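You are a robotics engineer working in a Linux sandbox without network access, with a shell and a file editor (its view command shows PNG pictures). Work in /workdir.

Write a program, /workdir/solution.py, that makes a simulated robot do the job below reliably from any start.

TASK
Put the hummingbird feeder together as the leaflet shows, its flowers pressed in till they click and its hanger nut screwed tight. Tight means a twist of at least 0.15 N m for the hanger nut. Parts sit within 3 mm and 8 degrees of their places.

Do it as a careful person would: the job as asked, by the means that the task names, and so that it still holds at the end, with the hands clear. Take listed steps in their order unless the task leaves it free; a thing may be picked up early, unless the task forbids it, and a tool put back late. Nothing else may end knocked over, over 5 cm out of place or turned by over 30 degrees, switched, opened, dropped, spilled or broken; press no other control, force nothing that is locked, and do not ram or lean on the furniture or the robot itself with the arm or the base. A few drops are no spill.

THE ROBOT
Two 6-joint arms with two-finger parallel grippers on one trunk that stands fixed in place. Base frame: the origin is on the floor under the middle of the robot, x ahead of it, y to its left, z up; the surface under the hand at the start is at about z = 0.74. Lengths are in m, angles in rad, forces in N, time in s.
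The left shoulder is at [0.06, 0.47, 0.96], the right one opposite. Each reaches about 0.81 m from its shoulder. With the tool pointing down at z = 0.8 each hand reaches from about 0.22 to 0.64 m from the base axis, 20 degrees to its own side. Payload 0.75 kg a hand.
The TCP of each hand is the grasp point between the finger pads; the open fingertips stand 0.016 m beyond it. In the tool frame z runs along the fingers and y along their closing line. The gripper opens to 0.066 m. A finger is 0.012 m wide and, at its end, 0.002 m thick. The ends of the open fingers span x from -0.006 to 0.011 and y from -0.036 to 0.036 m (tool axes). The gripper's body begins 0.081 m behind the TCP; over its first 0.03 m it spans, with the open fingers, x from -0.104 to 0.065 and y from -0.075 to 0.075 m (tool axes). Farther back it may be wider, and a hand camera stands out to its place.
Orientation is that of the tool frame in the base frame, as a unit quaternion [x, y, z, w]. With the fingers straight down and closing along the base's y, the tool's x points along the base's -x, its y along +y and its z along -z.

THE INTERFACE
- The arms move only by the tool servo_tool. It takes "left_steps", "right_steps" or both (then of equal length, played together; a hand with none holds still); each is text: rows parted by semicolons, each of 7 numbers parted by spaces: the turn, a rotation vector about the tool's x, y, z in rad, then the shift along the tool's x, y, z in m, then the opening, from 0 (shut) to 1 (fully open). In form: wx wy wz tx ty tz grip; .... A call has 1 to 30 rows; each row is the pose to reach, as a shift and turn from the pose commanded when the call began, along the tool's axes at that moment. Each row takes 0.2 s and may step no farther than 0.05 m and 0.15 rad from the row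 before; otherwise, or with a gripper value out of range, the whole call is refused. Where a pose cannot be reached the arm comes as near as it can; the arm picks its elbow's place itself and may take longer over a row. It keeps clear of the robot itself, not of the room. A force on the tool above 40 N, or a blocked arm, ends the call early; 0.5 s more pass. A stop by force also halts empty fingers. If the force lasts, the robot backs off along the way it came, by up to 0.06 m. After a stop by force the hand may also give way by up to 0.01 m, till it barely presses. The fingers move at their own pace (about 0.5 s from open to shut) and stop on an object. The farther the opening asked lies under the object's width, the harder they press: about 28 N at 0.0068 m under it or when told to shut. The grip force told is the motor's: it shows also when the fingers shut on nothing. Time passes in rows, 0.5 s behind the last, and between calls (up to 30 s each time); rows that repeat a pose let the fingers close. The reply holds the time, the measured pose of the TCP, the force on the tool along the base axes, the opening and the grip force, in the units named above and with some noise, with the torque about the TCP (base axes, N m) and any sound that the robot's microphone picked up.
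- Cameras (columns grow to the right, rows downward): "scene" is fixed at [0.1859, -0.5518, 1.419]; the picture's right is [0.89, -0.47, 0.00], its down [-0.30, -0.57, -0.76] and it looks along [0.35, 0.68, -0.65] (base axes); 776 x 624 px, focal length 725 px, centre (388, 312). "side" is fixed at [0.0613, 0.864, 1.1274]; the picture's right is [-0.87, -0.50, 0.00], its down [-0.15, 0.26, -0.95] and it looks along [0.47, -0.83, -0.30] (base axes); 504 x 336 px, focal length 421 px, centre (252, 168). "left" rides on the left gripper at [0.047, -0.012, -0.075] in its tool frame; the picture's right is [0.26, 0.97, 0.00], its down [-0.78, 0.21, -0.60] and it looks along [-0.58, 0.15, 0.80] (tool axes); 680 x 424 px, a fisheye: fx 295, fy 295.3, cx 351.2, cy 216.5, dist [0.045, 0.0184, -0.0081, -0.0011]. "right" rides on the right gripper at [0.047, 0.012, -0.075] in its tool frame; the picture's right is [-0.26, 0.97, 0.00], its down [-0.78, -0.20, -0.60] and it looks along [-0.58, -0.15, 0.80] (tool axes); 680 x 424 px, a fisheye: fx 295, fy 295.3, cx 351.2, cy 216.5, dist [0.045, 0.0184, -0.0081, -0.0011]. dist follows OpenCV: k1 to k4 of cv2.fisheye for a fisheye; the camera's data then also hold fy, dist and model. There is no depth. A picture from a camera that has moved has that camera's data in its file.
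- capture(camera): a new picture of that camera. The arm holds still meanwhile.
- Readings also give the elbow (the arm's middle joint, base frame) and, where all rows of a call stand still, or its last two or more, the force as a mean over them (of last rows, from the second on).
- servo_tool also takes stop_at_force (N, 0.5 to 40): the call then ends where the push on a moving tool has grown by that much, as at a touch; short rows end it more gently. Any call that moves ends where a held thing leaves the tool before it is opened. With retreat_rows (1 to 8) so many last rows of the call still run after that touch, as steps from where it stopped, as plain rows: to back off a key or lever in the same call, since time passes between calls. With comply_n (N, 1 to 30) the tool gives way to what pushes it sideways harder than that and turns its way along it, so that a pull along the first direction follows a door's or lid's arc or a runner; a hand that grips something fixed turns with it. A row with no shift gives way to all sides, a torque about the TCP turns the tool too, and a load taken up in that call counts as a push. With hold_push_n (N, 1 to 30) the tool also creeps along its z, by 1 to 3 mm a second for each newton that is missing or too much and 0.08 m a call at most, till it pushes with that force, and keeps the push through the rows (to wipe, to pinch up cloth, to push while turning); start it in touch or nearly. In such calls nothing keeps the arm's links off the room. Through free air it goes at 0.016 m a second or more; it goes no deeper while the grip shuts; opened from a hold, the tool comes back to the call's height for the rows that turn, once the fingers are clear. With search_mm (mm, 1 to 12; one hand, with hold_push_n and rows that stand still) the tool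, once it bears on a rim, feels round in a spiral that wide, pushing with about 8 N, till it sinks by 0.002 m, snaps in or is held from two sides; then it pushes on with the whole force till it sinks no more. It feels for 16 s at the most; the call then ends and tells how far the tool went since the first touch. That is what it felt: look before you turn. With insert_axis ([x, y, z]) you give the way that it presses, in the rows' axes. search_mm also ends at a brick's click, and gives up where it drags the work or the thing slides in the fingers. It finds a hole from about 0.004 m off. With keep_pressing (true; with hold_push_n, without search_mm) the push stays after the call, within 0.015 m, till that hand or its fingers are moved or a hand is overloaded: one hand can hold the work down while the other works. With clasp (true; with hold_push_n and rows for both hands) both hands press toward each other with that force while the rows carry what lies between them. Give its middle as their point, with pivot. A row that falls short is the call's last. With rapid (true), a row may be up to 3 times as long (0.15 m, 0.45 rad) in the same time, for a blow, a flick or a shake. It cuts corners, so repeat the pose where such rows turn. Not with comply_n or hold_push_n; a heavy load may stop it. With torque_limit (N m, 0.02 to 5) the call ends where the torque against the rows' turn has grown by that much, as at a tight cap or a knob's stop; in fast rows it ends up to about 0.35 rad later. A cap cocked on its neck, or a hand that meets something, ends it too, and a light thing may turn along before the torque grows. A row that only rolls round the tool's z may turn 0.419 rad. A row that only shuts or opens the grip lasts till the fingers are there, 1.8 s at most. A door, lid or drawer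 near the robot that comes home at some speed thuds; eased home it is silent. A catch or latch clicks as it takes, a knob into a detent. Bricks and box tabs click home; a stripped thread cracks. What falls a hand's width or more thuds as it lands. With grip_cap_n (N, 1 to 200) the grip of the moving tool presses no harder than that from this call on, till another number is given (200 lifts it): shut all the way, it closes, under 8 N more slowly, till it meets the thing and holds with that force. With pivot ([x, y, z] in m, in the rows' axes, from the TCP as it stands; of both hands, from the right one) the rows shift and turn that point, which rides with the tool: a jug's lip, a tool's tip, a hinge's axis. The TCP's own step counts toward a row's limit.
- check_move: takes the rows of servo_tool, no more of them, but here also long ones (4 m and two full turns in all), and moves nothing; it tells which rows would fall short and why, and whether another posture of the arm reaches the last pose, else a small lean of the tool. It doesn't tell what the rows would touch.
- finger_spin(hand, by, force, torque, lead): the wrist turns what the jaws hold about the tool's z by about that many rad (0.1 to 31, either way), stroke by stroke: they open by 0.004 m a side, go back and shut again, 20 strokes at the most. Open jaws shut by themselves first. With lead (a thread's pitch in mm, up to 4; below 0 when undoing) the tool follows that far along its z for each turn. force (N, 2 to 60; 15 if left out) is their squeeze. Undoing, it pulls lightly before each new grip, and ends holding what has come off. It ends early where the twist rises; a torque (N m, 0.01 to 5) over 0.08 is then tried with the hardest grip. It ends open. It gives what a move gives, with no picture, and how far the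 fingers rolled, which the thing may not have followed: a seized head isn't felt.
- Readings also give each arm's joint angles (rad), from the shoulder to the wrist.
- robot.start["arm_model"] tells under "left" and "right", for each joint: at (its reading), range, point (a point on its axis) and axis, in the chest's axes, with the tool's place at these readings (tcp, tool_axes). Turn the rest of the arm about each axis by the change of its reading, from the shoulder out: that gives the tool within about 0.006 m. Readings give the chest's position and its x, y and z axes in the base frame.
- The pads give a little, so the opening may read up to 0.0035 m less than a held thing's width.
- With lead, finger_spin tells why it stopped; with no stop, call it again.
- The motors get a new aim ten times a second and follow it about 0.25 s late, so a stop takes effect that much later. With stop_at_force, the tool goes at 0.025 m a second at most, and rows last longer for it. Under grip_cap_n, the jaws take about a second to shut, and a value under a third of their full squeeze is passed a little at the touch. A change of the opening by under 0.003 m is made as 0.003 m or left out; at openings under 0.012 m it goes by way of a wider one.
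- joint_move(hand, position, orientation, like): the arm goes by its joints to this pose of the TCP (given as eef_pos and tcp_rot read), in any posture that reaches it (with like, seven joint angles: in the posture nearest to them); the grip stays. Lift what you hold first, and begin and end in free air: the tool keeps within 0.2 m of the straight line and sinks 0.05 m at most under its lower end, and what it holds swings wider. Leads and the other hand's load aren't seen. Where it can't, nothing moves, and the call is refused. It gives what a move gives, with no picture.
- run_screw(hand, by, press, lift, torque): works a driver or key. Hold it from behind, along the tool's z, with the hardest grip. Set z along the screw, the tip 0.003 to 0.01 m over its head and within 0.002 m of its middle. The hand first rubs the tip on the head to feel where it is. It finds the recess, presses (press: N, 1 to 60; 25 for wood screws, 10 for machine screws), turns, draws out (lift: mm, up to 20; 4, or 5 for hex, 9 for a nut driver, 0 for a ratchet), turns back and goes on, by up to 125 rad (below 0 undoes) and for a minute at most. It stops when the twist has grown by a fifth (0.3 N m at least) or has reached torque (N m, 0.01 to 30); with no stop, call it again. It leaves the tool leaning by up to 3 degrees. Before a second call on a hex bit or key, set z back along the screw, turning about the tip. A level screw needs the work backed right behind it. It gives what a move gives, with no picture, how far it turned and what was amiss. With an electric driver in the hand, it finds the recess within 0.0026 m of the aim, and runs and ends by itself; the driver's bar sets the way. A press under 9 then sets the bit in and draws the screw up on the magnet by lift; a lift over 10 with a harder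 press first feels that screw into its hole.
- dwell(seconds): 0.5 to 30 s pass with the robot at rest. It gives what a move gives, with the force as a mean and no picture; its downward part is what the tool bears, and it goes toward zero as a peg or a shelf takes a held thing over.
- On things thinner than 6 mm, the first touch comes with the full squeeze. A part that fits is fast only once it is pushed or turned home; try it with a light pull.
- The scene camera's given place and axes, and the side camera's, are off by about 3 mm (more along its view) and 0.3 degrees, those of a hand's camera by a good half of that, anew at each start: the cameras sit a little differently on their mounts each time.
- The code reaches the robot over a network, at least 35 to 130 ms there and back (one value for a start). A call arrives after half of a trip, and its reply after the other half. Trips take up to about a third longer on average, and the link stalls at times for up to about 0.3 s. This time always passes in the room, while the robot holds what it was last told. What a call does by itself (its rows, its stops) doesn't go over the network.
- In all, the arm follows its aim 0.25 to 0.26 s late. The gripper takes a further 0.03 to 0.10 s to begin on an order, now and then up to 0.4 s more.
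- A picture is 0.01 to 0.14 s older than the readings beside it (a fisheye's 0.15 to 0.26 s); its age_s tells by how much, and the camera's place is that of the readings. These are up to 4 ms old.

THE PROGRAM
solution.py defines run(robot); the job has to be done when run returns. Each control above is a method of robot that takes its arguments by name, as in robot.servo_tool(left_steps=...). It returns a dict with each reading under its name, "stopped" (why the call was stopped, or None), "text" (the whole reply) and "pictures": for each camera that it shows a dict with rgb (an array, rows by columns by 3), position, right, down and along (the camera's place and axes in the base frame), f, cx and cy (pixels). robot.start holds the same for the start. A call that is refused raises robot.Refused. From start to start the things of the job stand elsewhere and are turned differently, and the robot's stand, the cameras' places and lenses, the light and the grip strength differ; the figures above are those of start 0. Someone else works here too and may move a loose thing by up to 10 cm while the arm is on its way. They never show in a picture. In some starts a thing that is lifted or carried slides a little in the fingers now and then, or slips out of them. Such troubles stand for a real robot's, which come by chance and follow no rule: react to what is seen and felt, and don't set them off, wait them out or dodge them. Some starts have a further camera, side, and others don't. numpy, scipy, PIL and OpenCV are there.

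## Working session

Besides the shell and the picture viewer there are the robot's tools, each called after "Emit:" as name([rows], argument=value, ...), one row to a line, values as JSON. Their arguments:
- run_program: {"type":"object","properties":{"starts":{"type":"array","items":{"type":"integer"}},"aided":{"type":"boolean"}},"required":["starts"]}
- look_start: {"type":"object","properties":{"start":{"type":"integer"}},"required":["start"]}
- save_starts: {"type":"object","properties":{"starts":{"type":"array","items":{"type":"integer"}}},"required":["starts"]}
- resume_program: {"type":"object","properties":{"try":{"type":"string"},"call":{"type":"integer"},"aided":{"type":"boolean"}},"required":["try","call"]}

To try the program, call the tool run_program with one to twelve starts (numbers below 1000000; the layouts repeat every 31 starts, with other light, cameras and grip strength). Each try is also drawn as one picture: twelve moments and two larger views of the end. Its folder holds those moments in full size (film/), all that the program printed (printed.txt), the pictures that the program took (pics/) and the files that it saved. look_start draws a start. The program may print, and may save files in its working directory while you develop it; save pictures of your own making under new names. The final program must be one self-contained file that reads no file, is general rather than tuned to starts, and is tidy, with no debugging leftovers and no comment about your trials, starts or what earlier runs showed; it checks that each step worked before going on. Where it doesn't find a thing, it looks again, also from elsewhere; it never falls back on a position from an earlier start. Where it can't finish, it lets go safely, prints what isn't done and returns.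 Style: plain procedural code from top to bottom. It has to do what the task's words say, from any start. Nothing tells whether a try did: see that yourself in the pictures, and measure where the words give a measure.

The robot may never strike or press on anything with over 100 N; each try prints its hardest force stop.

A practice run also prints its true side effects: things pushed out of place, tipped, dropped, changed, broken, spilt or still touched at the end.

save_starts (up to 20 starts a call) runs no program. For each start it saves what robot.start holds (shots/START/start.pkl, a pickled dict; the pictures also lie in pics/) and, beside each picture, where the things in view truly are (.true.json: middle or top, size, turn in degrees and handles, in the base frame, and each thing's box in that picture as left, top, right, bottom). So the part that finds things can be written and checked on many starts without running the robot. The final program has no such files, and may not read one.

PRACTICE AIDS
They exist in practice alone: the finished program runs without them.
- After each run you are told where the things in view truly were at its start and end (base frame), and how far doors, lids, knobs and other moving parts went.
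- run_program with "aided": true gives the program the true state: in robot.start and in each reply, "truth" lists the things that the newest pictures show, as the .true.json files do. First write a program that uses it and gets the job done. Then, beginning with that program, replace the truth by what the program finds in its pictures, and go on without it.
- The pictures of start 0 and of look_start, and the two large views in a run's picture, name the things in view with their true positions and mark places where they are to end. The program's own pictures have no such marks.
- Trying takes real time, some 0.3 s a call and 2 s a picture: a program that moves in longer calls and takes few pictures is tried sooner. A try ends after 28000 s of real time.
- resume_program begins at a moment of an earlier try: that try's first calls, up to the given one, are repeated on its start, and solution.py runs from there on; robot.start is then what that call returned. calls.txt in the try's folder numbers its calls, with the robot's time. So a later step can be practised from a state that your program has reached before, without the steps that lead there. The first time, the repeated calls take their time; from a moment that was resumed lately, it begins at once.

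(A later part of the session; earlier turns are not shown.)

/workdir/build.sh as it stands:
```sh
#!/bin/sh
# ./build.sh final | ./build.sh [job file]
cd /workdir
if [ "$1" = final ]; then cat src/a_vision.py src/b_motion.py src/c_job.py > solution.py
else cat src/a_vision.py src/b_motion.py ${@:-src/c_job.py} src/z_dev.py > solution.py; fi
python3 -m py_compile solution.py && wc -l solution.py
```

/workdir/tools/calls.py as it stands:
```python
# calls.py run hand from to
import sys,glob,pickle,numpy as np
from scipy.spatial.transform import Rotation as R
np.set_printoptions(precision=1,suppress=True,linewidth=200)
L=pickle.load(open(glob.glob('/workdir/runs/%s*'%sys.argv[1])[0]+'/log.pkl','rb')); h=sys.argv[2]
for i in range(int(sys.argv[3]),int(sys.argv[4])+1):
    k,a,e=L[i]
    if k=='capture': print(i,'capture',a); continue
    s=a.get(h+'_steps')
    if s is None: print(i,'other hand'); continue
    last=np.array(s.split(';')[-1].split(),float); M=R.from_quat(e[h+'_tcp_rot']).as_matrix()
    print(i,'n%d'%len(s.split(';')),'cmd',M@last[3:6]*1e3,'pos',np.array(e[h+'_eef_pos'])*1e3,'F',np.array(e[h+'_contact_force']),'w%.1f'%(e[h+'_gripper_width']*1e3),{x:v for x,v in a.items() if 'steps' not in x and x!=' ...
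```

View /workdir/view/a.png

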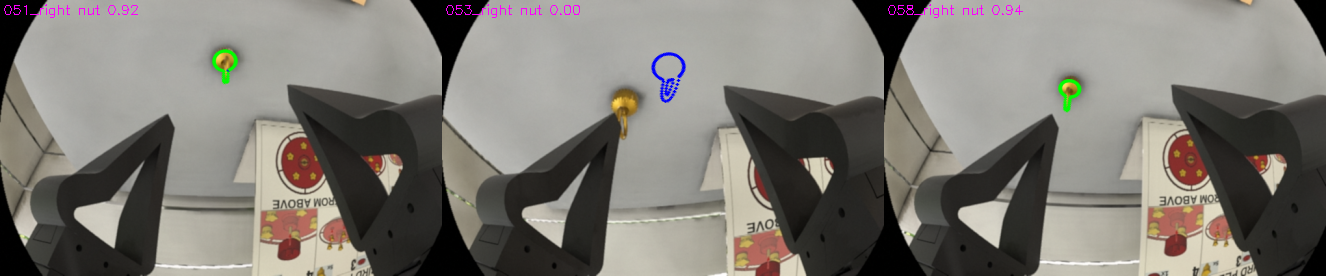

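```bash
cd /workdir && ./build.sh && cp -r src src_050
```

```text
1590 solution.py
```

Emit:
run_program(starts=[124,125,126,127,128,129,152,153])

```text
start 124: the program ran to its end; ended at 726 s after 508 calls; force stops 0; side effects: none; picture: runs/050_start124/film.png
truly, at the start (base frame, m): feeder dish middle [0.535, 0.095, 0.789], turned -121.0 degrees; feeder cover middle [0.42, 0.371, 0.755], turned -109.0 degrees; ant moat cup middle [0.571, -0.108, 0.754], turned -122.0 degrees; flower port middle [0.483, -0.061, 0.761], turned -92.0 degrees; flower port middle [0.481, -0.108, 0.761], turned -92.0 degrees; flower port middle [0.479, -0.155, 0.761], turned -92.0 degrees; flower port middle [0.477, -0.202, 0.761], turned -92.0 degrees; flower port middle [0.475, -0.249, 0.761], turned -92.0 degrees; hanger nut middle [0.583, -0.219, 0.766], turned -119.0 degrees; flower holder middle [0.479, -0.155, 0.749], turned -92.0 degrees
truly, at the end (base frame, m): feeder dish middle [0.31, -0.018, 0.789], turned -81.0 degrees; feeder cover middle [0.31, -0.017, 0.782], turned -106.0 degrees; ant moat cup middle [0.31, -0.018, 0.811], turned -66.0 degrees; flower port middle [0.309, 0.037, 0.784], turned -34.0 degrees; flower port middle [0.258, -0.002, 0.784], turned -34.0 degrees; flower port middle [0.361, 0.001, 0.784], turned -23.0 degrees; flower port middle [0.28, -0.062, 0.784], turned -35.0 degrees; flower port middle [0.343, -0.06, 0.784], turned -35.0 degrees; hanger nut middle [0.31, -0.018, 0.852], turned -99.0 degrees; flower holder middle [0.476, -0.158, 0.749], turned -92.0 degrees
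The feeder is put together.

start 125: the program ran to its end; ended at 431 s after 295 calls; force stops 0; side effects: none; picture: runs/050_start125/film.png
truly, at the start (base frame, m): feeder dish middle [0.468, 0.126, 0.789], turned -110.0 degrees; feeder cover middle [0.567, 0.369, 0.755], turned -90.0 degrees; ant moat cup middle [0.635, -0.069, 0.754], turned -54.0 degrees; flower port middle [0.334, -0.092, 0.761], turned -63.0 degrees; flower port middle [0.355, -0.134, 0.761], turned -63.0 degrees; flower port middle [0.376, -0.176, 0.761], turned -63.0 degrees; flower port middle [0.397, -0.218, 0.761], turned -63.0 degrees; flower port middle [0.418, -0.26, 0.761], turned -63.0 degrees; hanger nut middle [0.596, -0.224, 0.766], turned -60.0 degrees; flower holder middle [0.376, -0.176, 0.749], turned -63.0 degrees
truly, at the end (base frame, m): feeder dish middle [0.319, 0.074, 0.789], turned -119.0 degrees; feeder cover middle [0.319, 0.075, 0.782], turned -134.0 degrees; ant moat cup middle [0.635, -0.069, 0.754], turned -54.0 degrees; flower port middle [0.343, 0.124, 0.784], turned 10.0 degrees; flower port middle [0.373, 0.068, 0.784], turned 13.0 degrees; flower port middle [0.28, 0.112, 0.784], turned 83.0 degrees; flower port middle [0.461, -0.254, 0.749], turned 19.0 degrees; flower port middle [0.4, -0.216, 0.77], turned 34.0 degrees; hanger nut middle [0.596, -0.224, 0.766], turned -60.0 degrees; flower holder middle [0.374, -0.174, 0.749], turned -62.0 degrees
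#234 push_flower True
#245  reach flower tilt 5 FAILED sc 0.41 0.14
#253  reach flower tilt 5 FAILED sc 0.34 0.25 0.17
#267  reach flower tilt 5 FAILED sc 0.26
#279  reach flower tilt 5 FAILED sc 0.52 0.25
#292  reach flower tilt 5 FAILED sc 0.43 0.26 0.09
Stopped: the flower could not be picked up. Not done: pressing the flowers in, fitting the moat cup, setting the nut on the rod, tightening it.

start 126: the program ran to its end; ended at 883 s after 598 calls; force stops 0; side effects: none; picture: runs/050_start126/film.png
truly, at the start (base frame, m): feeder dish middle [0.492, 0.105, 0.789], turned -61.0 degrees; feeder cover middle [0.45, 0.359, 0.755], turned -101.0 degrees; ant moat cup middle [0.626, -0.114, 0.754], turned -112.0 degrees; flower port middle [0.327, -0.088, 0.761], turned -61.0 degrees; flower port middle [0.35, -0.129, 0.761], turned -61.0 degrees; flower port middle [0.373, -0.17, 0.761], turned -61.0 degrees; flower port middle [0.396, -0.211, 0.761], turned -61.0 degrees; flower port middle [0.419, -0.252, 0.761], turned -61.0 degrees; hanger nut middle [0.489, -0.12, 0.766], turned -61.0 degrees; flower holder middle [0.373, -0.17, 0.749], turned -61.0 degrees
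truly, at the end (base frame, m): feeder dish middle [0.318, 0.063, 0.789], turned -81.0 degrees; feeder cover middle [0.318, 0.063, 0.782], turned -162.0 degrees; ant moat cup middle [0.318, 0.063, 0.811], turned -125.0 degrees; flower port middle [0.362, 0.094, 0.784], turned -91.0 degrees; flower port middle [0.301, 0.114, 0.784], turned -16.0 degrees; flower port middle [0.362, 0.031, 0.784], turned -16.0 degrees; flower port middle [0.264, 0.063, 0.784], turned -93.0 degrees; flower port middle [0.301, 0.011, 0.784], turned -19.0 degrees; hanger nut middle [0.318, 0.063, 0.852], turned -39.0 degrees; flower holder middle [0.371, -0.169, 0.749], turned -61.0 degrees
The feeder is put together.

start 127: the program ran to its end; ended at 806 s after 576 calls; force stops 0; side effects: none; picture: runs/050_start127/film.png
truly, at the start (base frame, m): feeder dish middle [0.526, 0.071, 0.789], turned -108.0 degrees; feeder cover middle [0.56, 0.303, 0.755], turned -92.0 degrees; ant moat cup middle [0.564, -0.151, 0.754], turned -101.0 degrees; flower port middle [0.478, -0.103, 0.761], turned -88.0 degrees; flower port middle [0.48, -0.15, 0.761], turned -88.0 degrees; flower port middle [0.481, -0.197, 0.761], turned -88.0 degrees; flower port middle [0.483, -0.244, 0.761], turned -88.0 degrees; flower port middle [0.484, -0.291, 0.761], turned -88.0 degrees; hanger nut middle [0.609, -0.221, 0.766], turned -91.0 degrees; flower holder middle [0.481, -0.197, 0.749], turned -88.0 degrees
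truly, at the end (base frame, m): feeder dish middle [0.297, -0.028, 0.789], turned -121.0 degrees; feeder cover middle [0.298, -0.028, 0.782], turned -134.0 degrees; ant moat cup middle [0.298, -0.028, 0.811], turned -76.0 degrees; flower port middle [0.321, 0.02, 0.784], turned -62.0 degrees; flower port middle [0.351, -0.036, 0.784], turned -68.0 degrees; flower port middle [0.259, 0.009, 0.784], turned 8.0 degrees; flower port middle [0.307, -0.081, 0.784], turned -60.0 degrees; flower port middle [0.25, -0.054, 0.784], turned 10.0 degrees; hanger nut middle [0.297, -0.028, 0.852], turned -149.0 degrees; flower holder middle [0.475, -0.202, 0.749], turned -88.0 degrees
#277 push_flower True
#324  reach nut tilt 15 FAILED sc 0.00
The feeder is put together.

start 128: the program ran to its end; ended at 762 s after 500 calls; force stops 0; side effects: none; picture: runs/050_start128/film.png
truly, at the start (base frame, m): feeder dish middle [0.539, 0.089, 0.789], turned -106.0 degrees; feeder cover middle [0.45, 0.352, 0.755], turned -119.0 degrees; ant moat cup middle [0.462, -0.105, 0.754], turned -111.0 degrees; flower port middle [0.369, 0.0, 0.761], turned -96.0 degrees; flower port middle [0.364, -0.046, 0.761], turned -96.0 degrees; flower port middle [0.36, -0.093, 0.761], turned -96.0 degrees; flower port middle [0.355, -0.14, 0.761], turned -96.0 degrees; flower port middle [0.35, -0.187, 0.761], turned -96.0 degrees; hanger nut middle [0.669, -0.201, 0.766], turned -114.0 degrees; flower holder middle [0.36, -0.093, 0.749], turned -96.0 degrees
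truly, at the end (base frame, m): feeder dish middle [0.303, 0.161, 0.789], turned -91.0 degrees; feeder cover middle [0.302, 0.16, 0.782], turned -151.0 degrees; ant moat cup middle [0.302, 0.161, 0.811], turned -47.0 degrees; flower port middle [0.339, 0.2, 0.784], turned -151.0 degrees; flower port middle [0.276, 0.207, 0.784], turned -6.0 degrees; flower port middle [0.351, 0.137, 0.784], turned -10.0 degrees; flower port middle [0.249, 0.15, 0.784], turned -146.0 degrees; flower port middle [0.296, 0.107, 0.784], turned -7.0 degrees; hanger nut middle [0.303, 0.161, 0.852], turned -122.0 degrees; flower holder middle [0.357, -0.085, 0.749], turned -95.0 degrees
The feeder is put together.

start 129: the program ran to its end; ended at 727 s after 490 calls; force stops 0; side effects: none; picture: runs/050_start129/film.png
truly, at the start (base frame, m): feeder dish middle [0.515, 0.124, 0.789], turned -89.0 degrees; feeder cover middle [0.448, 0.38, 0.755], turned -103.0 degrees; ant moat cup middle [0.597, -0.022, 0.754], turned -50.0 degrees; flower port middle [0.365, -0.033, 0.761], turned -76.0 degrees; flower port middle [0.377, -0.079, 0.761], turned -76.0 degrees; flower port middle [0.389, -0.124, 0.761], turned -76.0 degrees; flower port middle [0.401, -0.17, 0.761], turned -76.0 degrees; flower port middle [0.412, -0.215, 0.761], turned -76.0 degrees; hanger nut middle [0.637, -0.205, 0.766], turned -121.0 degrees; flower holder middle [0.389, -0.124, 0.749], turned -76.0 degrees
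truly, at the end (base frame, m): feeder dish middle [0.305, 0.132, 0.789], turned -102.0 degrees; feeder cover middle [0.304, 0.133, 0.782], turned -143.0 degrees; ant moat cup middle [0.304, 0.133, 0.811], turned -53.0 degrees; flower port middle [0.335, 0.177, 0.784], turned -75.0 degrees; flower port middle [0.272, 0.176, 0.784], turned -1.0 degrees; flower port middle [0.356, 0.117, 0.784], turned -143.0 degrees; flower port middle [0.253, 0.115, 0.784], turned 0.0 degrees; flower port middle [0.305, 0.079, 0.784], turned 5.0 degrees; hanger nut middle [0.305, 0.132, 0.852], turned -115.0 degrees; flower holder middle [0.388, -0.124, 0.749], turned -76.0 degrees
The feeder is put together.

start 152: the program ran to its end; ended at 609 s after 447 calls; force stops 0; side effects: none; picture: runs/050_start152/film.png
truly, at the start (base frame, m): feeder dish middle [0.53, 0.129, 0.789], turned -106.0 degrees; feeder cover middle [0.469, 0.378, 0.755], turned -105.0 degrees; ant moat cup middle [0.585, -0.079, 0.754], turned -111.0 degrees; flower port middle [0.45, -0.027, 0.761], turned -110.0 degrees; flower port middle [0.433, -0.071, 0.761], turned -110.0 degrees; flower port middle [0.417, -0.116, 0.761], turned -110.0 degrees; flower port middle [0.401, -0.16, 0.761], turned -110.0 degrees; flower port middle [0.384, -0.204, 0.761], turned -110.0 degrees; hanger nut middle [0.625, -0.163, 0.766], turned -95.0 degrees; flower holder middle [0.417, -0.116, 0.749], turned -110.0 degrees
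truly, at the end (base frame, m): feeder dish middle [0.319, -0.013, 0.789], turned -120.0 degrees; feeder cover middle [0.319, -0.013, 0.782], turned -147.0 degrees; ant moat cup middle [0.319, -0.014, 0.811], turned -132.0 degrees; flower port middle [0.353, 0.028, 0.784], turned -75.0 degrees; flower port middle [0.29, 0.032, 0.784], turned -76.0 degrees; flower port middle [0.369, -0.033, 0.784], turned -149.0 degrees; flower port middle [0.267, -0.027, 0.784], turned -76.0 degrees; flower port middle [0.316, -0.067, 0.784], turned -4.0 degrees; hanger nut middle [0.625, -0.163, 0.766], turned -95.0 degrees; flower holder middle [0.413, -0.121, 0.749], turned -111.0 degrees
#382  reach nut tilt 28 FAILED sc 0.38
#390  reach nut tilt 28 FAILED sc 0.37
#398  reach nut tilt 28 FAILED sc 0.40
#418  reach nut tilt 28 FAILED sc 0.39
#444  reach nut tilt 28 FAILED sc 0.38
Stopped: the nut could not be picked up. Not done: setting the nut on the rod, tightening it.

start 153: the program ran to its end; ended at 614 s after 243 calls; force stops 0; side effects: none; picture: runs/050_start153/film.png
truly, at the start (base frame, m): feeder dish middle [0.454, 0.103, 0.789], turned -89.0 degrees; feeder cover middle [0.458, 0.369, 0.755], turned -78.0 degrees; ant moat cup middle [0.613, -0.058, 0.754], turned -111.0 degrees; flower port middle [0.483, -0.086, 0.761], turned -90.0 degrees; flower port middle [0.483, -0.133, 0.761], turned -90.0 degrees; flower port middle [0.483, -0.18, 0.761], turned -90.0 degrees; flower port middle [0.483, -0.227, 0.761], turned -90.0 degrees; flower port middle [0.483, -0.274, 0.761], turned -90.0 degrees; hanger nut middle [0.602, -0.212, 0.766], turned -118.0 degrees; flower holder middle [0.483, -0.18, 0.749], turned -90.0 degrees
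truly, at the end (base frame, m): feeder dish middle [0.324, 0.005, 0.789], turned -100.0 degrees; feeder cover middle [0.323, 0.006, 0.782], turned -122.0 degrees; ant moat cup middle [0.613, -0.058, 0.754], turned -111.0 degrees; flower port middle [0.432, -0.021, 0.75], turned 74.0 degrees; flower port middle [0.482, -0.133, 0.761], turned -90.0 degrees; flower port middle [0.483, -0.18, 0.761], turned -90.0 degrees; flower port middle [0.483, -0.227, 0.761], turned -90.0 degrees; flower port middle [0.483, -0.274, 0.761], turned -90.0 degrees; hanger nut middle [0.602, -0.212, 0.766], turned -118.0 degrees; flower holder middle [0.483, -0.18, 0.749], turned -90.0 degrees
   [121 servo_tool] stopped in row 8 (right hand): the held thing left the tool; the commanded pose is now the measured one
F#153 found right [427.  -17.  754.5] tilt 72 stem 164 true none
#157  reach free flower tilt 10 FAILED sc 0.31
F#157 grasp False w42.2 yaw -10 tilt 10 F[-7.1 -8.   1.9] true none
F#164 found left [428.9 -22.6 754.6] tilt 52 stem 170 true none
#168  reach free flower tilt 15 FAILED sc 0.25
F#168 grasp False w42.2 yaw -13 tilt 15 F[-3.4  4.8  2.3] true none
F#177 found left [429.8 -23.4 751.8] tilt 49 stem 173 true none
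#179  reach free flower tilt 15 FAILED sc 0.35
F#179 grasp False w42.2 yaw -13 tilt 15 F[-5.6 10.3  0.5] true none
F#188 found left [429.5 -23.3 752.8] tilt 49 stem 173 true none
#190  reach free flower tilt 15 FAILED sc 0.32
F#190 grasp False w42.2 yaw -13 tilt 15 F[-7.2 11.7  0.4] true none
F#199 found left [429.7 -23.4 752. ] tilt 47 stem 173 true none
#203  reach free flower tilt 15 FAILED sc 0.30
F#203 grasp False w42.2 yaw -13 tilt 15 F[-8.6 13.3  1.8] true none
F#212 found left [429.7 -23.5 752.1] tilt 49 stem 174 true none
#216  reach free flower tilt 15 FAILED sc 0.28
F#216 grasp False w42.2 yaw -13 tilt 15 F[-9.1 12.1  1.5] true none
F#225 found left [433.9 -25.7 749.1] tilt 46 stem 173 true none
#229  reach free flower tilt 15 FAILED sc 0.33
F#229 grasp False w42.2 yaw -22 tilt 15 F[-7.7 10.2  2. ] true none
F#238 found left [432.  -25.2 746.5] tilt 44 stem 174 true none
#240  reach free flower tilt 10 FAILED sc 0.31
F#240 grasp False w42.2 yaw -13 tilt 10 F[-9.2 14.8  0.3] true none
Stopped: a fallen flower could not be picked up. Not done: pressing the flowers in, fitting the moat cup, setting the nut on the rod, tightening it.
```

```bash
cd /workdir; sed -n '/^#234/,$p' runs/050_start125/dev.txt | cut -c1-200; python3 tools/ov.py 050_start125 view/a.png 3 0.65 - $(seq 235 270)
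```

```text
#234 push_flower True
#238 locate flower right [ 397.9 -218.5  743.9] sc 0.06 0.52 true none lift -1.9 tilt [-1.4 -0.1]
#245  reach flower tilt 5 FAILED sc 0.41 0.14
#249 locate flower right [ 397.5 -218.8  745.3] sc 0.61 0.39 true none lift -1.9 tilt [-1.4 -0.1]
#253  reach flower tilt 5 FAILED sc 0.34 0.25 0.17
#257 locate flower right [ 398.3 -218.6  743.4] sc 0.54 0.30 true none lift -1.9 tilt [-1.4 -0.1]
#267  reach flower tilt 5 FAILED sc 0.26
#271 locate flower right [ 399.2 -218.6  738.9] sc 0.56 0.23 0.23 0.31 true none lift -1.9 tilt [-1.4 -0.1]
#279  reach flower tilt 5 FAILED sc 0.52 0.25
#283 locate flower right [ 399.3 -218.4  738.8] sc 0.46 0.20 0.23 true none lift -1.9 tilt [-1.4 -0.1]
#292  reach flower tilt 5 FAILED sc 0.43 0.26 0.09
Stopped: the flower could not be picked up. Not done: pressing the flowers in, fitting the moat cup, setting the nut on the rod, tightening it.
```

View /workdir/view/a.png

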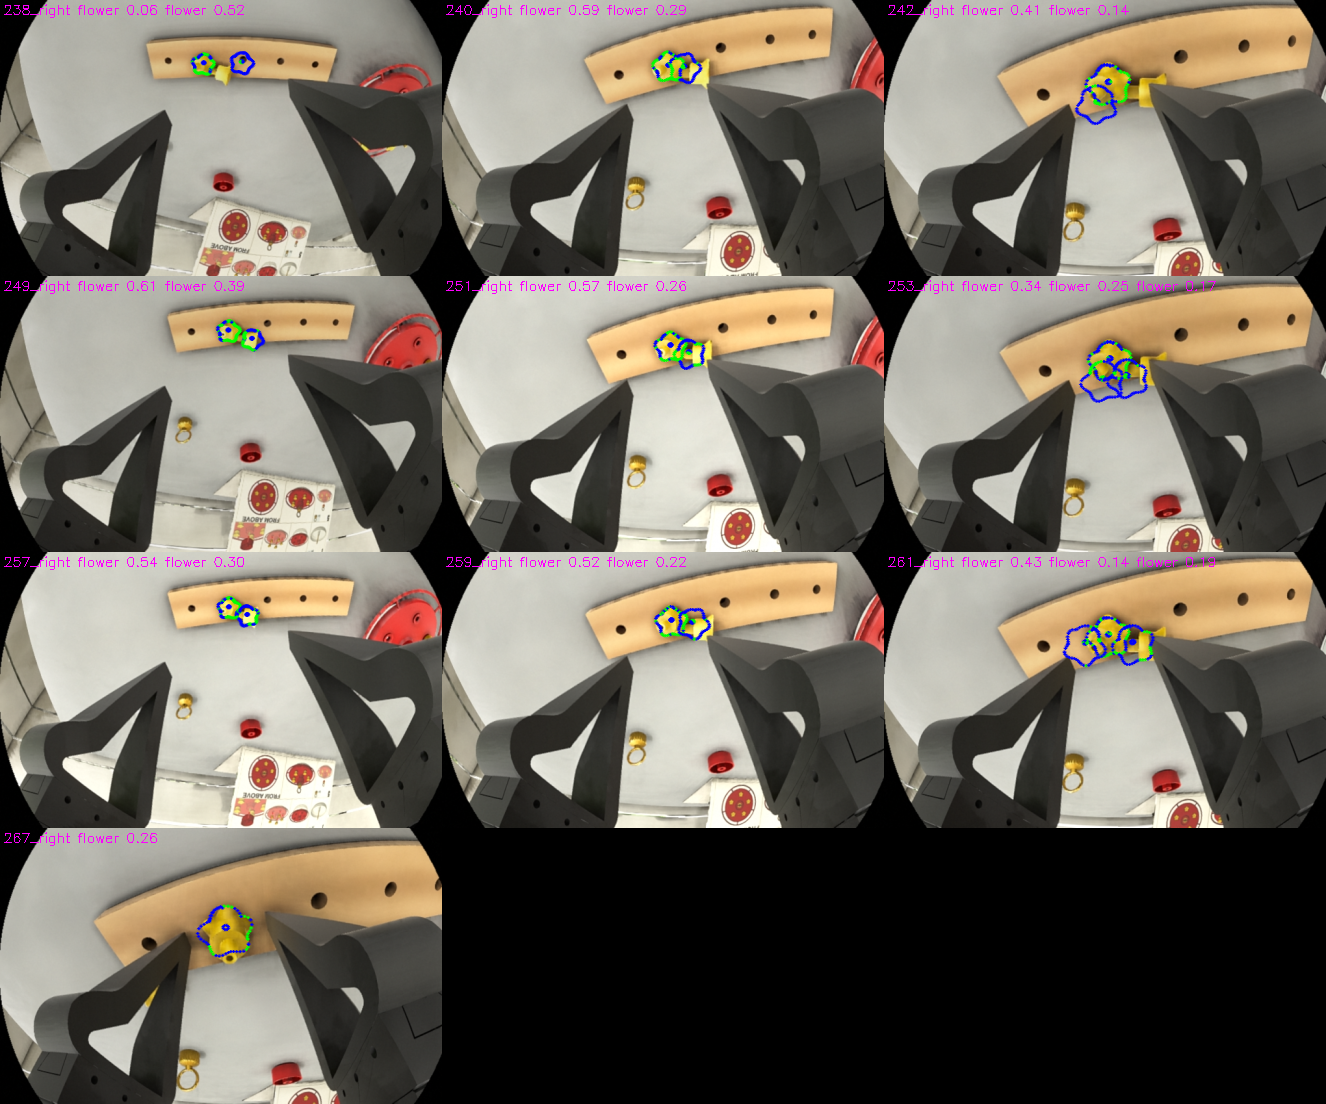

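```bash
cd /workdir && sed -n '1,/^#234/p' runs/050_start125/dev.txt | cut -c1-170; python3 tools/ov.py 050_start125 view/a.png 4 0.5 - $(seq 1 16) $(seq 75 200)
```

```text
#14 locate holder right [ 373.5 -174.8  740.2] sc 0.72 true none lift 0.0 tilt [0. 0.]
== state survey at call 14
#17 locate dish left [467.8 125.3 740. ] sc 0.71 true none lift 1.1 tilt [-2.3 -0.7]
#30  reach dish tilt 0 [ 3.  -1.1  8.9] sc 0.69
#33  refit dish w4.7 True d[ 0.2  0.1 -0.2] rot[-0. -0. -0.] sc 0.47 / cover 
#48 locate dish left [322.7  67.  740. ] sc 0.69 true none lift 0.7 tilt [-2.2 -0.7]
#54 locate cover left [568.3 367.7 740. ] sc 0.87 true none lift 2.4 tilt [-2.3 -0.6]
#63  reach cover tilt 0 [ 4.  -0.2  8.5] sc 0.79
#66  refit cover w29.6 True d[-0.7  0.2  0.2] rot[-0.  -0.2  0.2] sc 0.72 / cover 0.72
#72  refit cover w29.6 True d[-0.7  0.2  0.3] rot[-0.  -0.2  0.3] sc 0.73 / cover 0.73
#72  hover est [ -3.5   1.6 113.9] tilt 1.1
#79  lowered cover True end [-2.5 -0.4  0.2]
== state fit_cover at call 83
#86 locate cover left [320.2  72.1 767. ] sc 0.87 true none lift 3.1 tilt [-2.4 -0.5]
#89 locate cover right [320.5  70.  767. ] sc 0.89 true none lift 1.5 tilt [-1.2 -0.1]
#92 locate flower left [334.3 -94.8 745.4] sc 0.93 true none lift 3.1 tilt [-2.4 -0.5]
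#101  reach flower tilt 20 [3.6 0.1 7.5] sc 0.67 0.30
#104  refit flower w22.6 True d[-0.5 -0.5 -0. ] rot[ 2.3  2.6 -1.7] sc 0.50 / cover 
#107  refit flower w22.6 True d[-0.6  0.1  0.1] rot[0.3 0.1 0.6] sc 0.58 / cover 0.79
#109  refit flower w22.6 True d[-0.6 -0.1  0. ] rot[0.4 0.1 0.9] sc 0.57 / cover 0.65
#109  hover est [ 1.9  3.9 31.6] tilt 0.5
#118  lowered flower True end [ 0.9  0.2 -0.5]
   [119 servo_tool] heard: snap
#127 locate flower right [ 355.2 -133.7  748.8] sc 0.05 0.90 true none lift 1.5 tilt [-1.2 -0.1]
#137  reach flower tilt 18 [2.7 0.4 7.5] sc 0.62
#140  refit flower w21.8 True d[-1.3 -1.3  0.3] rot[-0.8  0.  -2.7] sc 0.77 / cover 
#143  refit flower w21.8 True d[-1.4 -1.4  0.4] rot[-0.9  0.  -2.8] sc 0.73 / cover 0.73
#145  refit flower w21.8 True d[-1.  -1.3  0.2] rot[ 0.3 -0.   0.8] sc 0.75 / cover 0.62
#145  hover est [ 2.5 -0.2 32.2] tilt 0.2
#160  lowered flower False end [2.7 0.2 6.7]
#165  refit flower w21.8 True d[ 0.3 -3.3 -2.4] rot[ 6.4  2.  -2. ] sc 0.72 / cover 0.62
#165  hover est [ 1.1 -2.3 37.2] tilt 6.6
#173  lowered flower True end [ 1.8 -0.   1.2]
   [174 servo_tool] heard: snap
#181 locate flower right [ 374.9 -178.2  747. ] sc 0.16 0.91 true none lift -0.7 tilt [-1.3 -0.2]
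#191  reach flower tilt 18 [2.2 0.7 8.6] sc 0.72
#194  refit flower w21.5 True d[-0.7  4.  -4.6] rot[-10.    0.4   2.2] sc 0.59 / cover 
#197  refit flower w21.5 True d[-0.6  3.6 -4.6] rot[-6.7  0.3  4. ] sc 0.61 / cover 0.73
#199  refit flower w21.5 True d[-0.5  3.9 -4.9] rot[-8.7 -0.2  3. ] sc 0.60 / cover 0.65
#199  hover est [ 0.1 -0.1 31.4] tilt 1.1
#211  lowered flower True end [1.8 0.9 1.4]
#221 locate cover left [320.1  75.  767. ] sc 0.80 true none lift 3.4 tilt [-2.1 -0.3]
   seated? flower 2 True 0.92
#223 locate cover left [320.7  75.2 767. ] sc 0.77 true none lift 2.8 tilt [-2.1 -0.4]
   [231 servo_tool] heard: snap
#234 push_flower True
```

View /workdir/view/a.png

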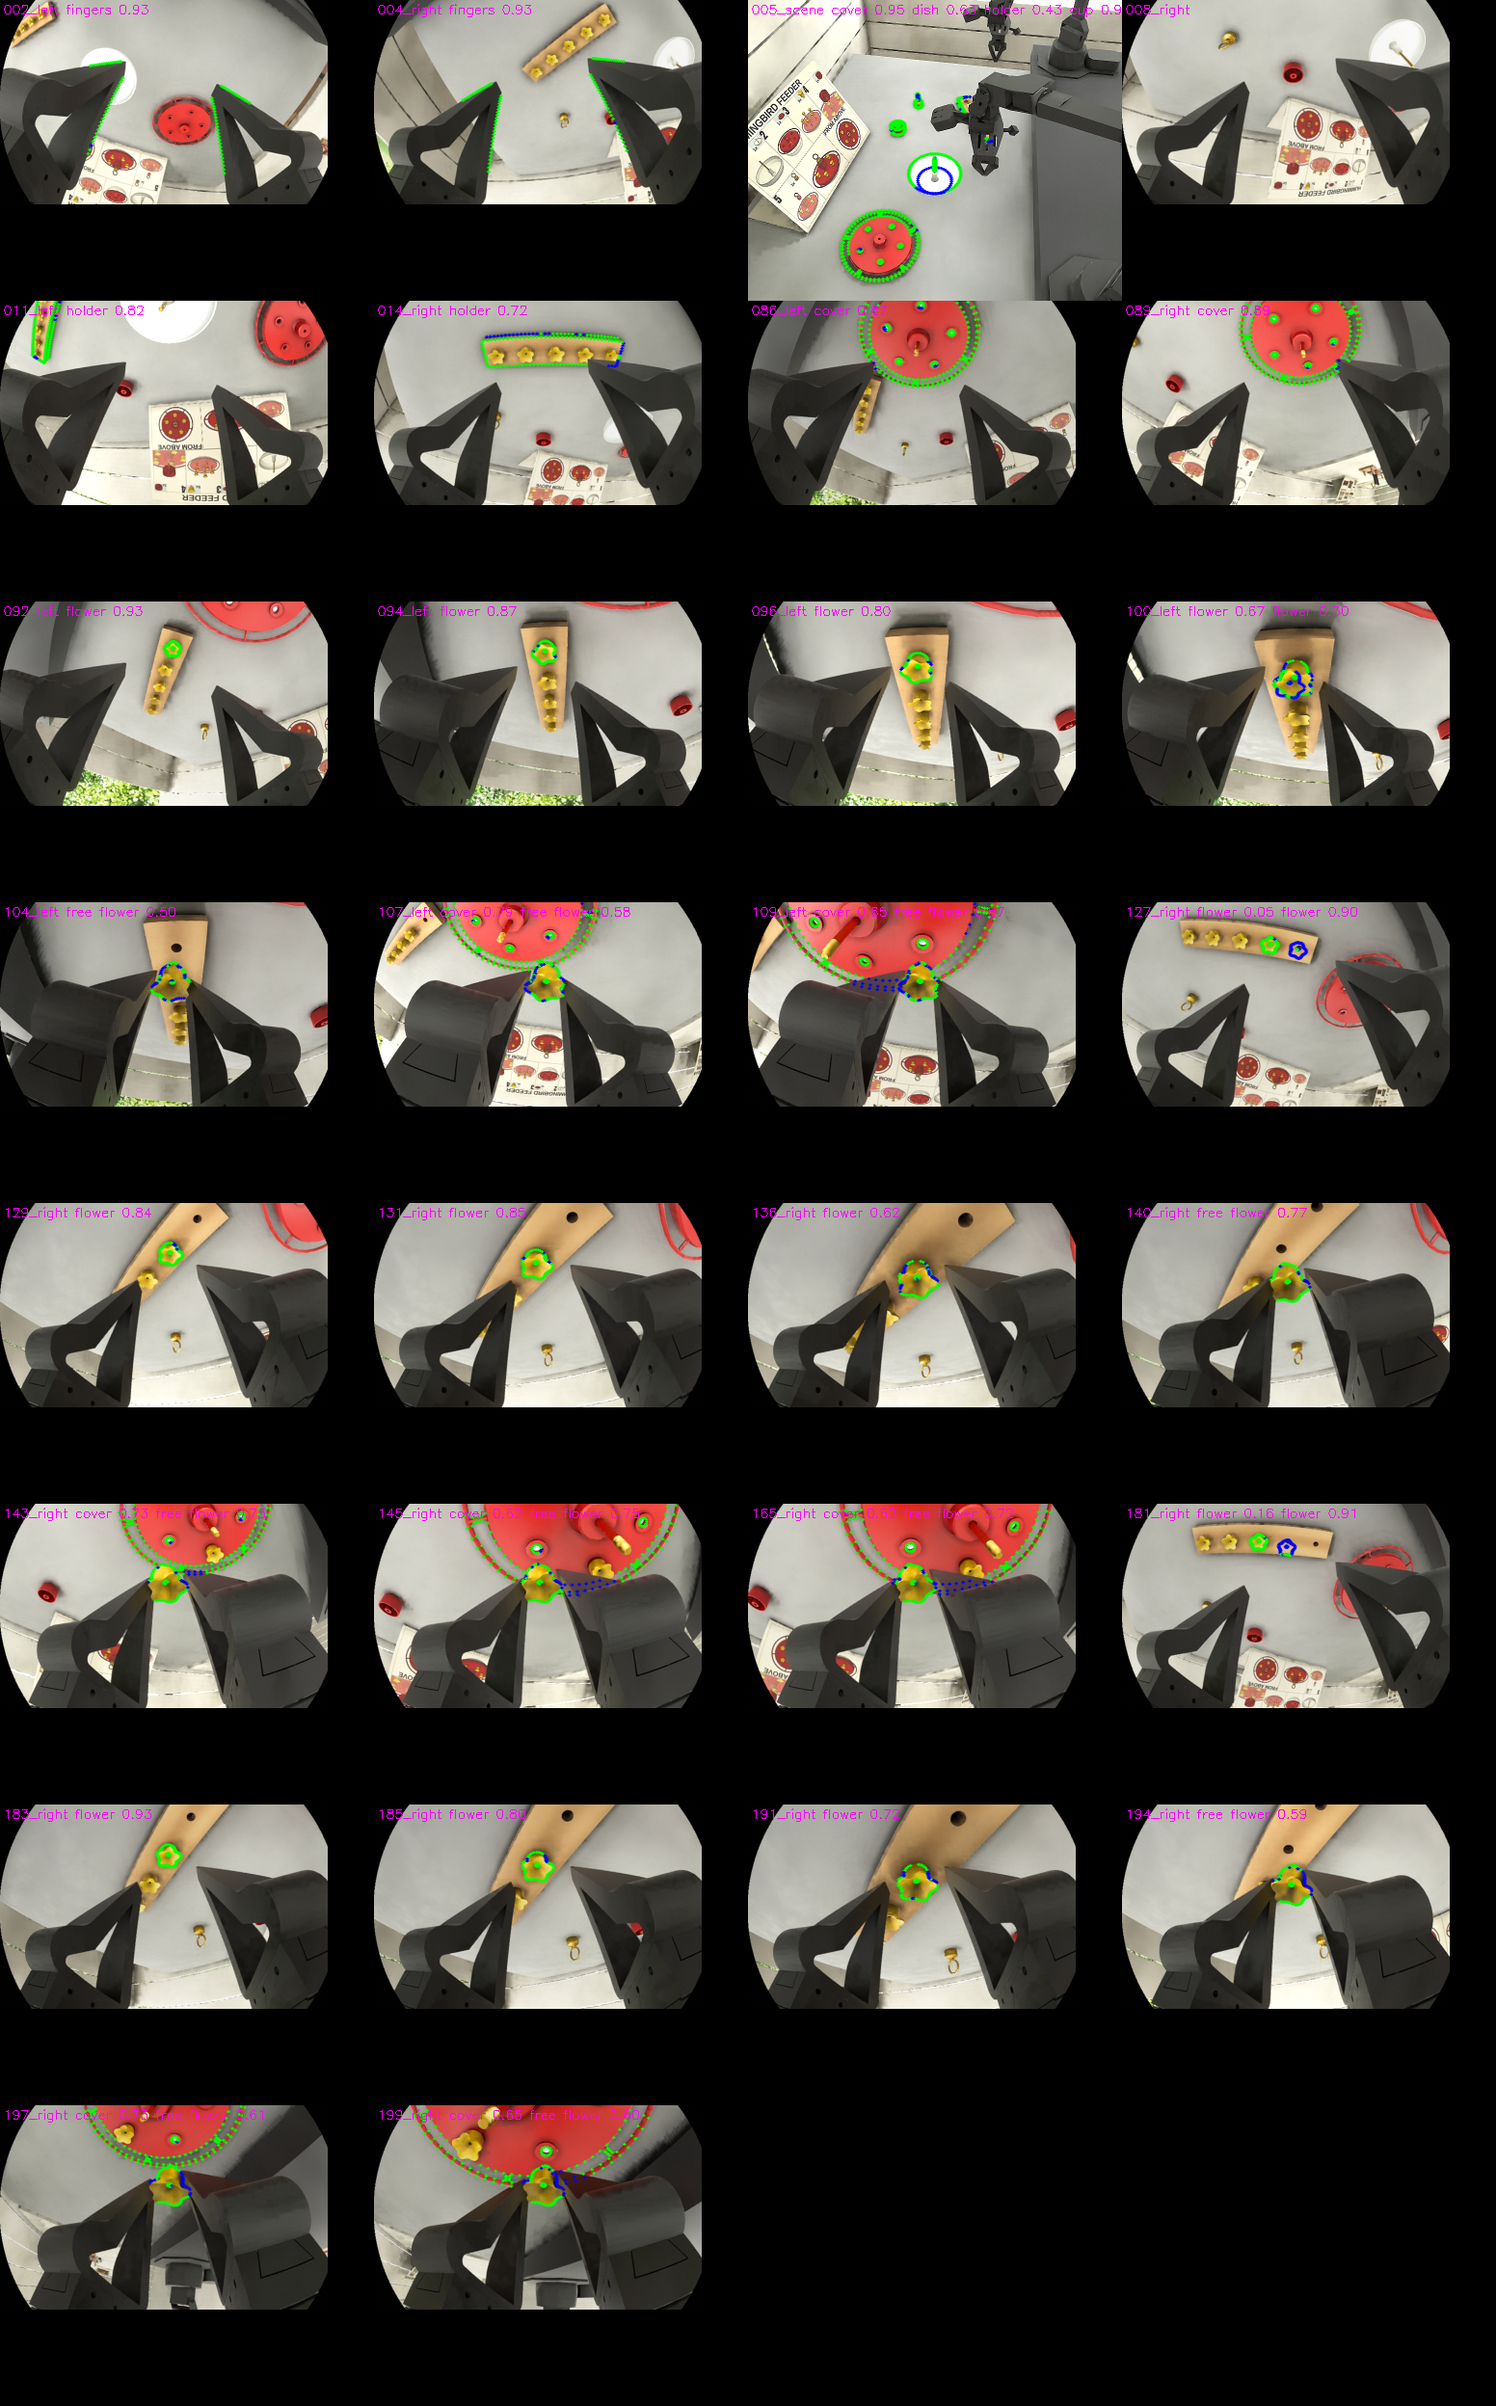

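```bash
cd /workdir && python3 tools/calls.py 050_start125 right 186 238 | cut -c1-140; sed -n 190,240p runs/050_start125/calls.txt | awk '{printf "%s:%s ",$1,$2}'; ls runs/050_start125/film; python3 tools/ov.py 050_start125 view/a.png 2 1.0 - 191 194 221 238
```

```text
186 n3 cmd [  6.3  -5.7 -17.1] pos [ 373.6 -179.   792.3] F [-0.9 -0.3  2.7] w42.1  
187 n2 cmd [ 3.4  3.2 -6.2] pos [ 374.4 -179.2  783.3] F [-4.2 -3.5  1.8] w42.1  
188 n2 cmd [-4.3 -0.8 -4.5] pos [ 375.9 -178.5  782.4] F [1.7 1.  3.3] w42.1  
189 n2 cmd [-1.5 -0.3 -1.1] pos [ 375.  -178.9  781.4] F [0.6 0.1 2.3] w42.1  
190 n2 cmd [-0.6  0.  -0.8] pos [ 373.5 -179.   780.1] F [0.3 0.  1.6] w42.1  
191 capture {'camera': 'right'}
192 n3 cmd [0. 0. 0.] pos [ 373.3 -179.2  779.2] F [ 1.1 -0.6  2.1] w21.5  
193 n3 cmd [ 5.6  6.2 46.5] pos [ 373.3 -178.   813.2] F [ 0.  -1.1 -5.9] w21.5  
194 capture {'camera': 'right'}
195 n4 cmd [-0.1 -0.2 84.7] pos [ 372.5 -179.6  897.5] F [ 1.3  1.4 -4.3] w21.5  
196 n24 cmd [ -70.6 -264.4  -56.2] pos [282.5  83.6 899.1] F [ -5.4 -11.3  -1.4] w21.5  
197 capture {'camera': 'right'}
198 n3 cmd [ -7.8  23.2 -66. ] pos [279.  108.1 833.2] F [ -6.2 -13.4  -0.1] w21.5  
199 capture {'camera': 'right'}
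200 n3 cmd [-0.4 -0.  -4. ] pos [278.7 111.7 824.4] F [ 4.9  7.7 -0.3] w21.5  
201 n2 cmd [ 5.3 -4.5 -5.7] pos [279.  109.1 817.1] F [ 4.8  9.9 -1.4] w21.5  
202 n2 cmd [  1.3  -0.9 -12.3] pos [280.3 107.  811.8] F [ -5.4 -10.9   1.5] w21.5  
203 n3 cmd [ 2.7  7.  30.1] pos [281.1 109.9 821.6] F [ 0.8  0.9 -5.4] w21.5  
204 n2 cmd [-1.7 -3.7 -7.8] pos [281.6 109.6 820.6] F [ 6.9 15.5 -3.5] w21.5  
205 n2 cmd [-4.1  0.2 -3.8] pos [281.6 109.4 818.5] F [ 6.4 13.6 -2.4] w21.5  
206 n2 cmd [-1.1 -0.8 -2.8] pos [281.3 108.7 817.3] F [ 6.8 11.9 -2.4] w21.5  
207 n2 cmd [ -2.1  -2.7 -14.6] pos [279.5 107.5 814.2] F [-3.3 -8.   1.1] w21.5  
208 n2 cmd [2.2 3.6 2.7] pos [280.3 109.8 814.2] F [ -5.8 -13.3   1.6] w21.5  
209 n2 cmd [ 0.4 -0.8  9.5] pos [279.9 108.6 810.7] F [ 7.1 13.6 -3. ] w21.5  
210 n10 cmd [ -1.3  -2.8 -13.6] pos [280.4 110.3 803. ] F [-1.  -4.2  8.1] w21.5 {'hold_push_n': 3} 
211 n10 cmd [0. 0. 0.] pos [280.4 110.3 803.1] F [-1.6 -2.3  6.9] w21.5 {'hold_push_n': 3} 
212 n8 cmd [0. 0. 0.] pos [280.3 109.8 802.8] F [ 2.1  3.6 18. ] w21.1 {'hold_push_n': 17} 
213 n8 cmd [0. 0. 0.] pos [280.4 109.8 802.6] F [ 2.  3. 23.] w21.1 {'hold_push_n': 21} 
214 n6 cmd [0. 0. 0.] pos [280.1 110.4 802.9] F [-3.1 -9.9 10. ] w21.5 {'hold_push_n': 1} 
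215 n1 cmd [0.7 1.5 3.6] pos [280.3 110.7 803. ] F [ -5.7 -12.    6.3] w21.5  
216 n3 cmd [0. 0. 0.] pos [280.3 110.7 803.1] F [ 1.2  4.  -0.8] w42.1  
217 n5 cmd [ 2.1  4.6 63.5] pos [278.7 106.9 838.3] F [ 0.4  0.6 -4.3] w42.1  
218 n4 cmd [-0.  -0.1 83.6] pos [279.  106.5 921.8] F [ 0.   0.1 -4.5] w42.1  
219 n22 cmd [-351.8  291.1  280.3] pos [ 280.5 -419.2 1008.4] F [ 3.8  1.6 -0.5] w42.1  
220 other hand
221 capture {'camera': 'left'}
222 other hand
223 capture {'camera': 'left'}
224 other hand
225 capture {'camera': 'left'}
226 other hand
227 other hand
228 other hand
229 other hand
230 other hand
231 other hand
232 other hand
233 other hand
234 other hand
235 other hand
236 other hand
237 n11 cmd [-79.  217.4 -93.3] pos [ 350.5 -204.5  919.4] F [-4.9 -4.9  0.2] w65.9  
238 capture {'camera': 'right'}
190:278.1 191:278.7 192:280.2 193:281.4 194:281.9 195:283.8 196:289.3 197:289.8 198:291.3 199:291.8 200:293.3 201:294.3 202:295.4 203:296.6 204:297.6 205:298.6 206:299.6 207:300.6 208:301.6 209:302.7 210:305.3 211:307.9 212:310.1 213:312.4 214:314.2 215:315.0 216:317.2 217:318.9 218:320.4 219:325.4 220:328.8 221:329.3 222:330.5 223:331.0 224:332.5 225:333.0 226:335.3 227:336.5 228:337.6 229:338.6 230:341.2 231:343.4 232:345.2 233:346.1 234:347.9 235:348.9 236:352.1 237:354.9 238:355.4 239:357.6 240:358.1 00_0s.png
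01_25s.png
02_48s.png
03_67s.png
04_90s.png
05_119s.png
06_154s.png
07_195s.png
08_244s.png
09_289s.png
10_363s.png
11_431s.png
```

View /workdir/view/a.png

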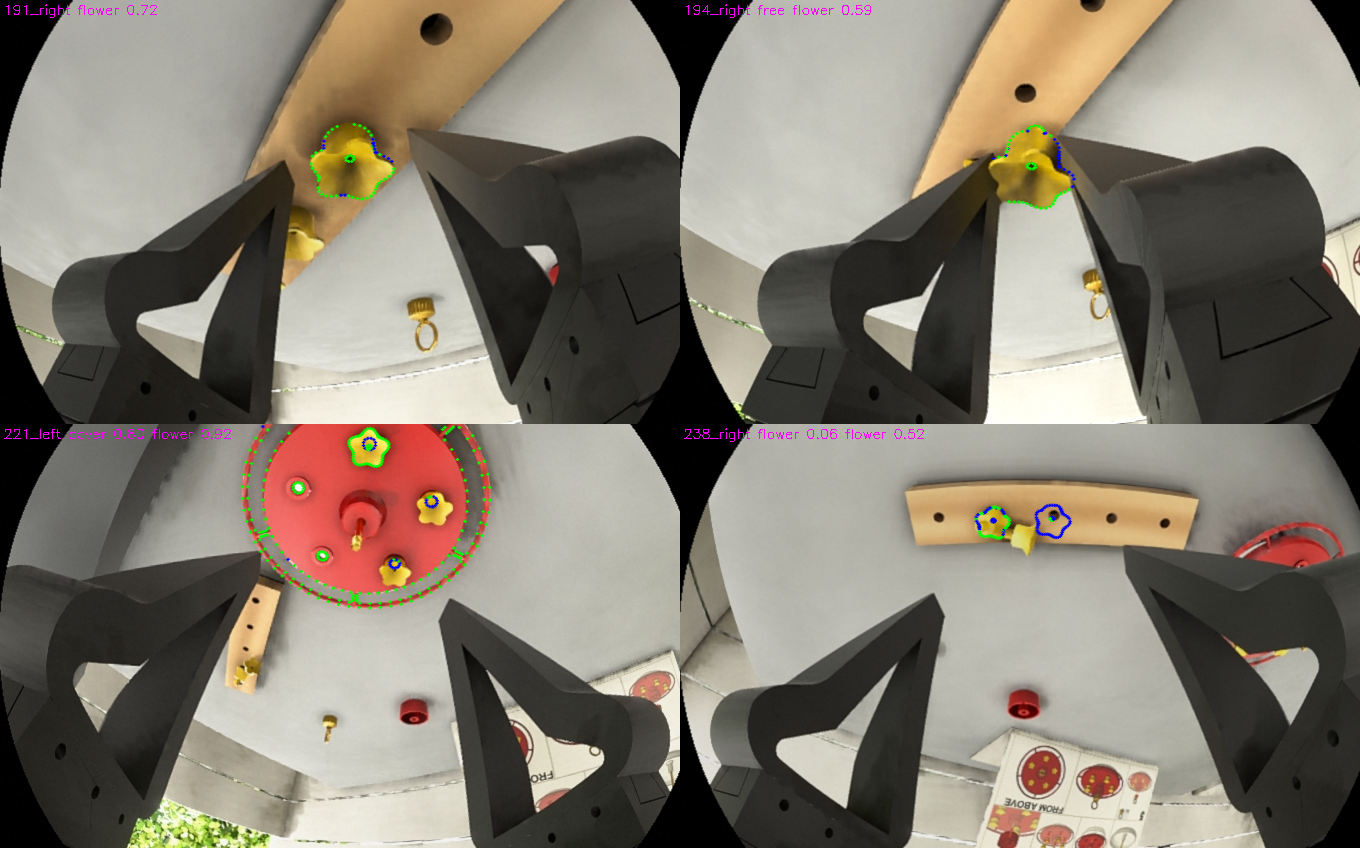

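```bash
cd /workdir && sed -n '/state fit_on_rodcup/,$p' runs/050_start152/dev.txt | cut -c1-170; python3 tools/ov.py 050_start152 view/a.png 3 1.3 200,60,520,330 $(seq 374 392) 416 417 418 442 443 444; python3 tools/ov.py 050_start153 view/b.png 4 1.2 220,50,500,270 $(seq 150 180); sed -n '/state fit_cover/,/F#157/p' runs/050_start153/dev.txt | cut -c1-170
```

```text
== state fit_on_rodcup at call 360
#363 locate nut right [ 628.7 -149.6  739.5] sc 0.81 true none lift -1.0 tilt [3.2 0.4]
#382  reach nut tilt 28 FAILED sc 0.38
#386 locate nut right [ 630.1 -149.8  738.8] sc 0.77 true none lift -1.0 tilt [3.2 0.4]
#390  reach nut tilt 28 FAILED sc 0.37
#394 locate nut right [ 629.4 -150.8  739.8] sc 0.76 true none lift -1.0 tilt [3.2 0.4]
#398  reach nut tilt 28 FAILED sc 0.40
#402 locate nut right [ 629.7 -150.3  739. ] sc 0.79 true none lift -1.0 tilt [3.2 0.4]
#418  reach nut tilt 28 FAILED sc 0.39
#422 locate nut right [ 629.4 -150.4  739.4] sc 0.78 true none lift -1.0 tilt [3.2 0.4]
#444  reach nut tilt 28 FAILED sc 0.38
Stopped: the nut could not be picked up. Not done: setting the nut on the rod, tightening it.


== state fit_cover at call 94
#97 locate cover left [322.4   3.2 767. ] sc 0.90 true none lift 2.3 tilt [-1.7 -0. ]
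#100 locate cover right [315.6  14.3 767. ] sc 0.89 true none lift 1.1 tilt [-2.2  2.6]
#102 locate flower right [482.7 -78.4 748.5] sc 0.92 true none lift 1.1 tilt [-2.2  2.6]
#116  reach flower tilt 15 [1.9 1.8 8.1] sc 0.76
#119  refit flower w22.8 True d[ 0.6  0.1 -0.2] rot[ 0.4 -0.   1.8] sc 0.70 / cover 
   [121 servo_tool] stopped in row 8 (right hand): the held thing left the tool; the commanded pose is now the measured one
#125 locate cover left [322.8   2.8 767. ] sc 0.93 true none lift 2.7 tilt [-1.8 -0.2]
   seated? flower 2 False 0.14
#128 locate cover right [315.9  14.8 767. ] sc 0.92 true none lift 1.1 tilt [-2.3  2.7]
   seated? flower 2 False 0.13
#131 locate nut right [ 601.  -209.8  743.9] sc 0.93 true none lift 1.1 tilt [-2.3  2.7]
#134 locate holder right [ 481.8 -176.6  744.3] sc 0.80 true none lift 1.1 tilt [-2.3  2.7]
F#153 found right [427.  -17.  754.5] tilt 72 stem 164 true none
#157  reach free flower tilt 10 FAILED sc 0.31
F#157 grasp False w42.2 yaw -10 tilt 10 F[-7.1 -8.   1.9] true none
```

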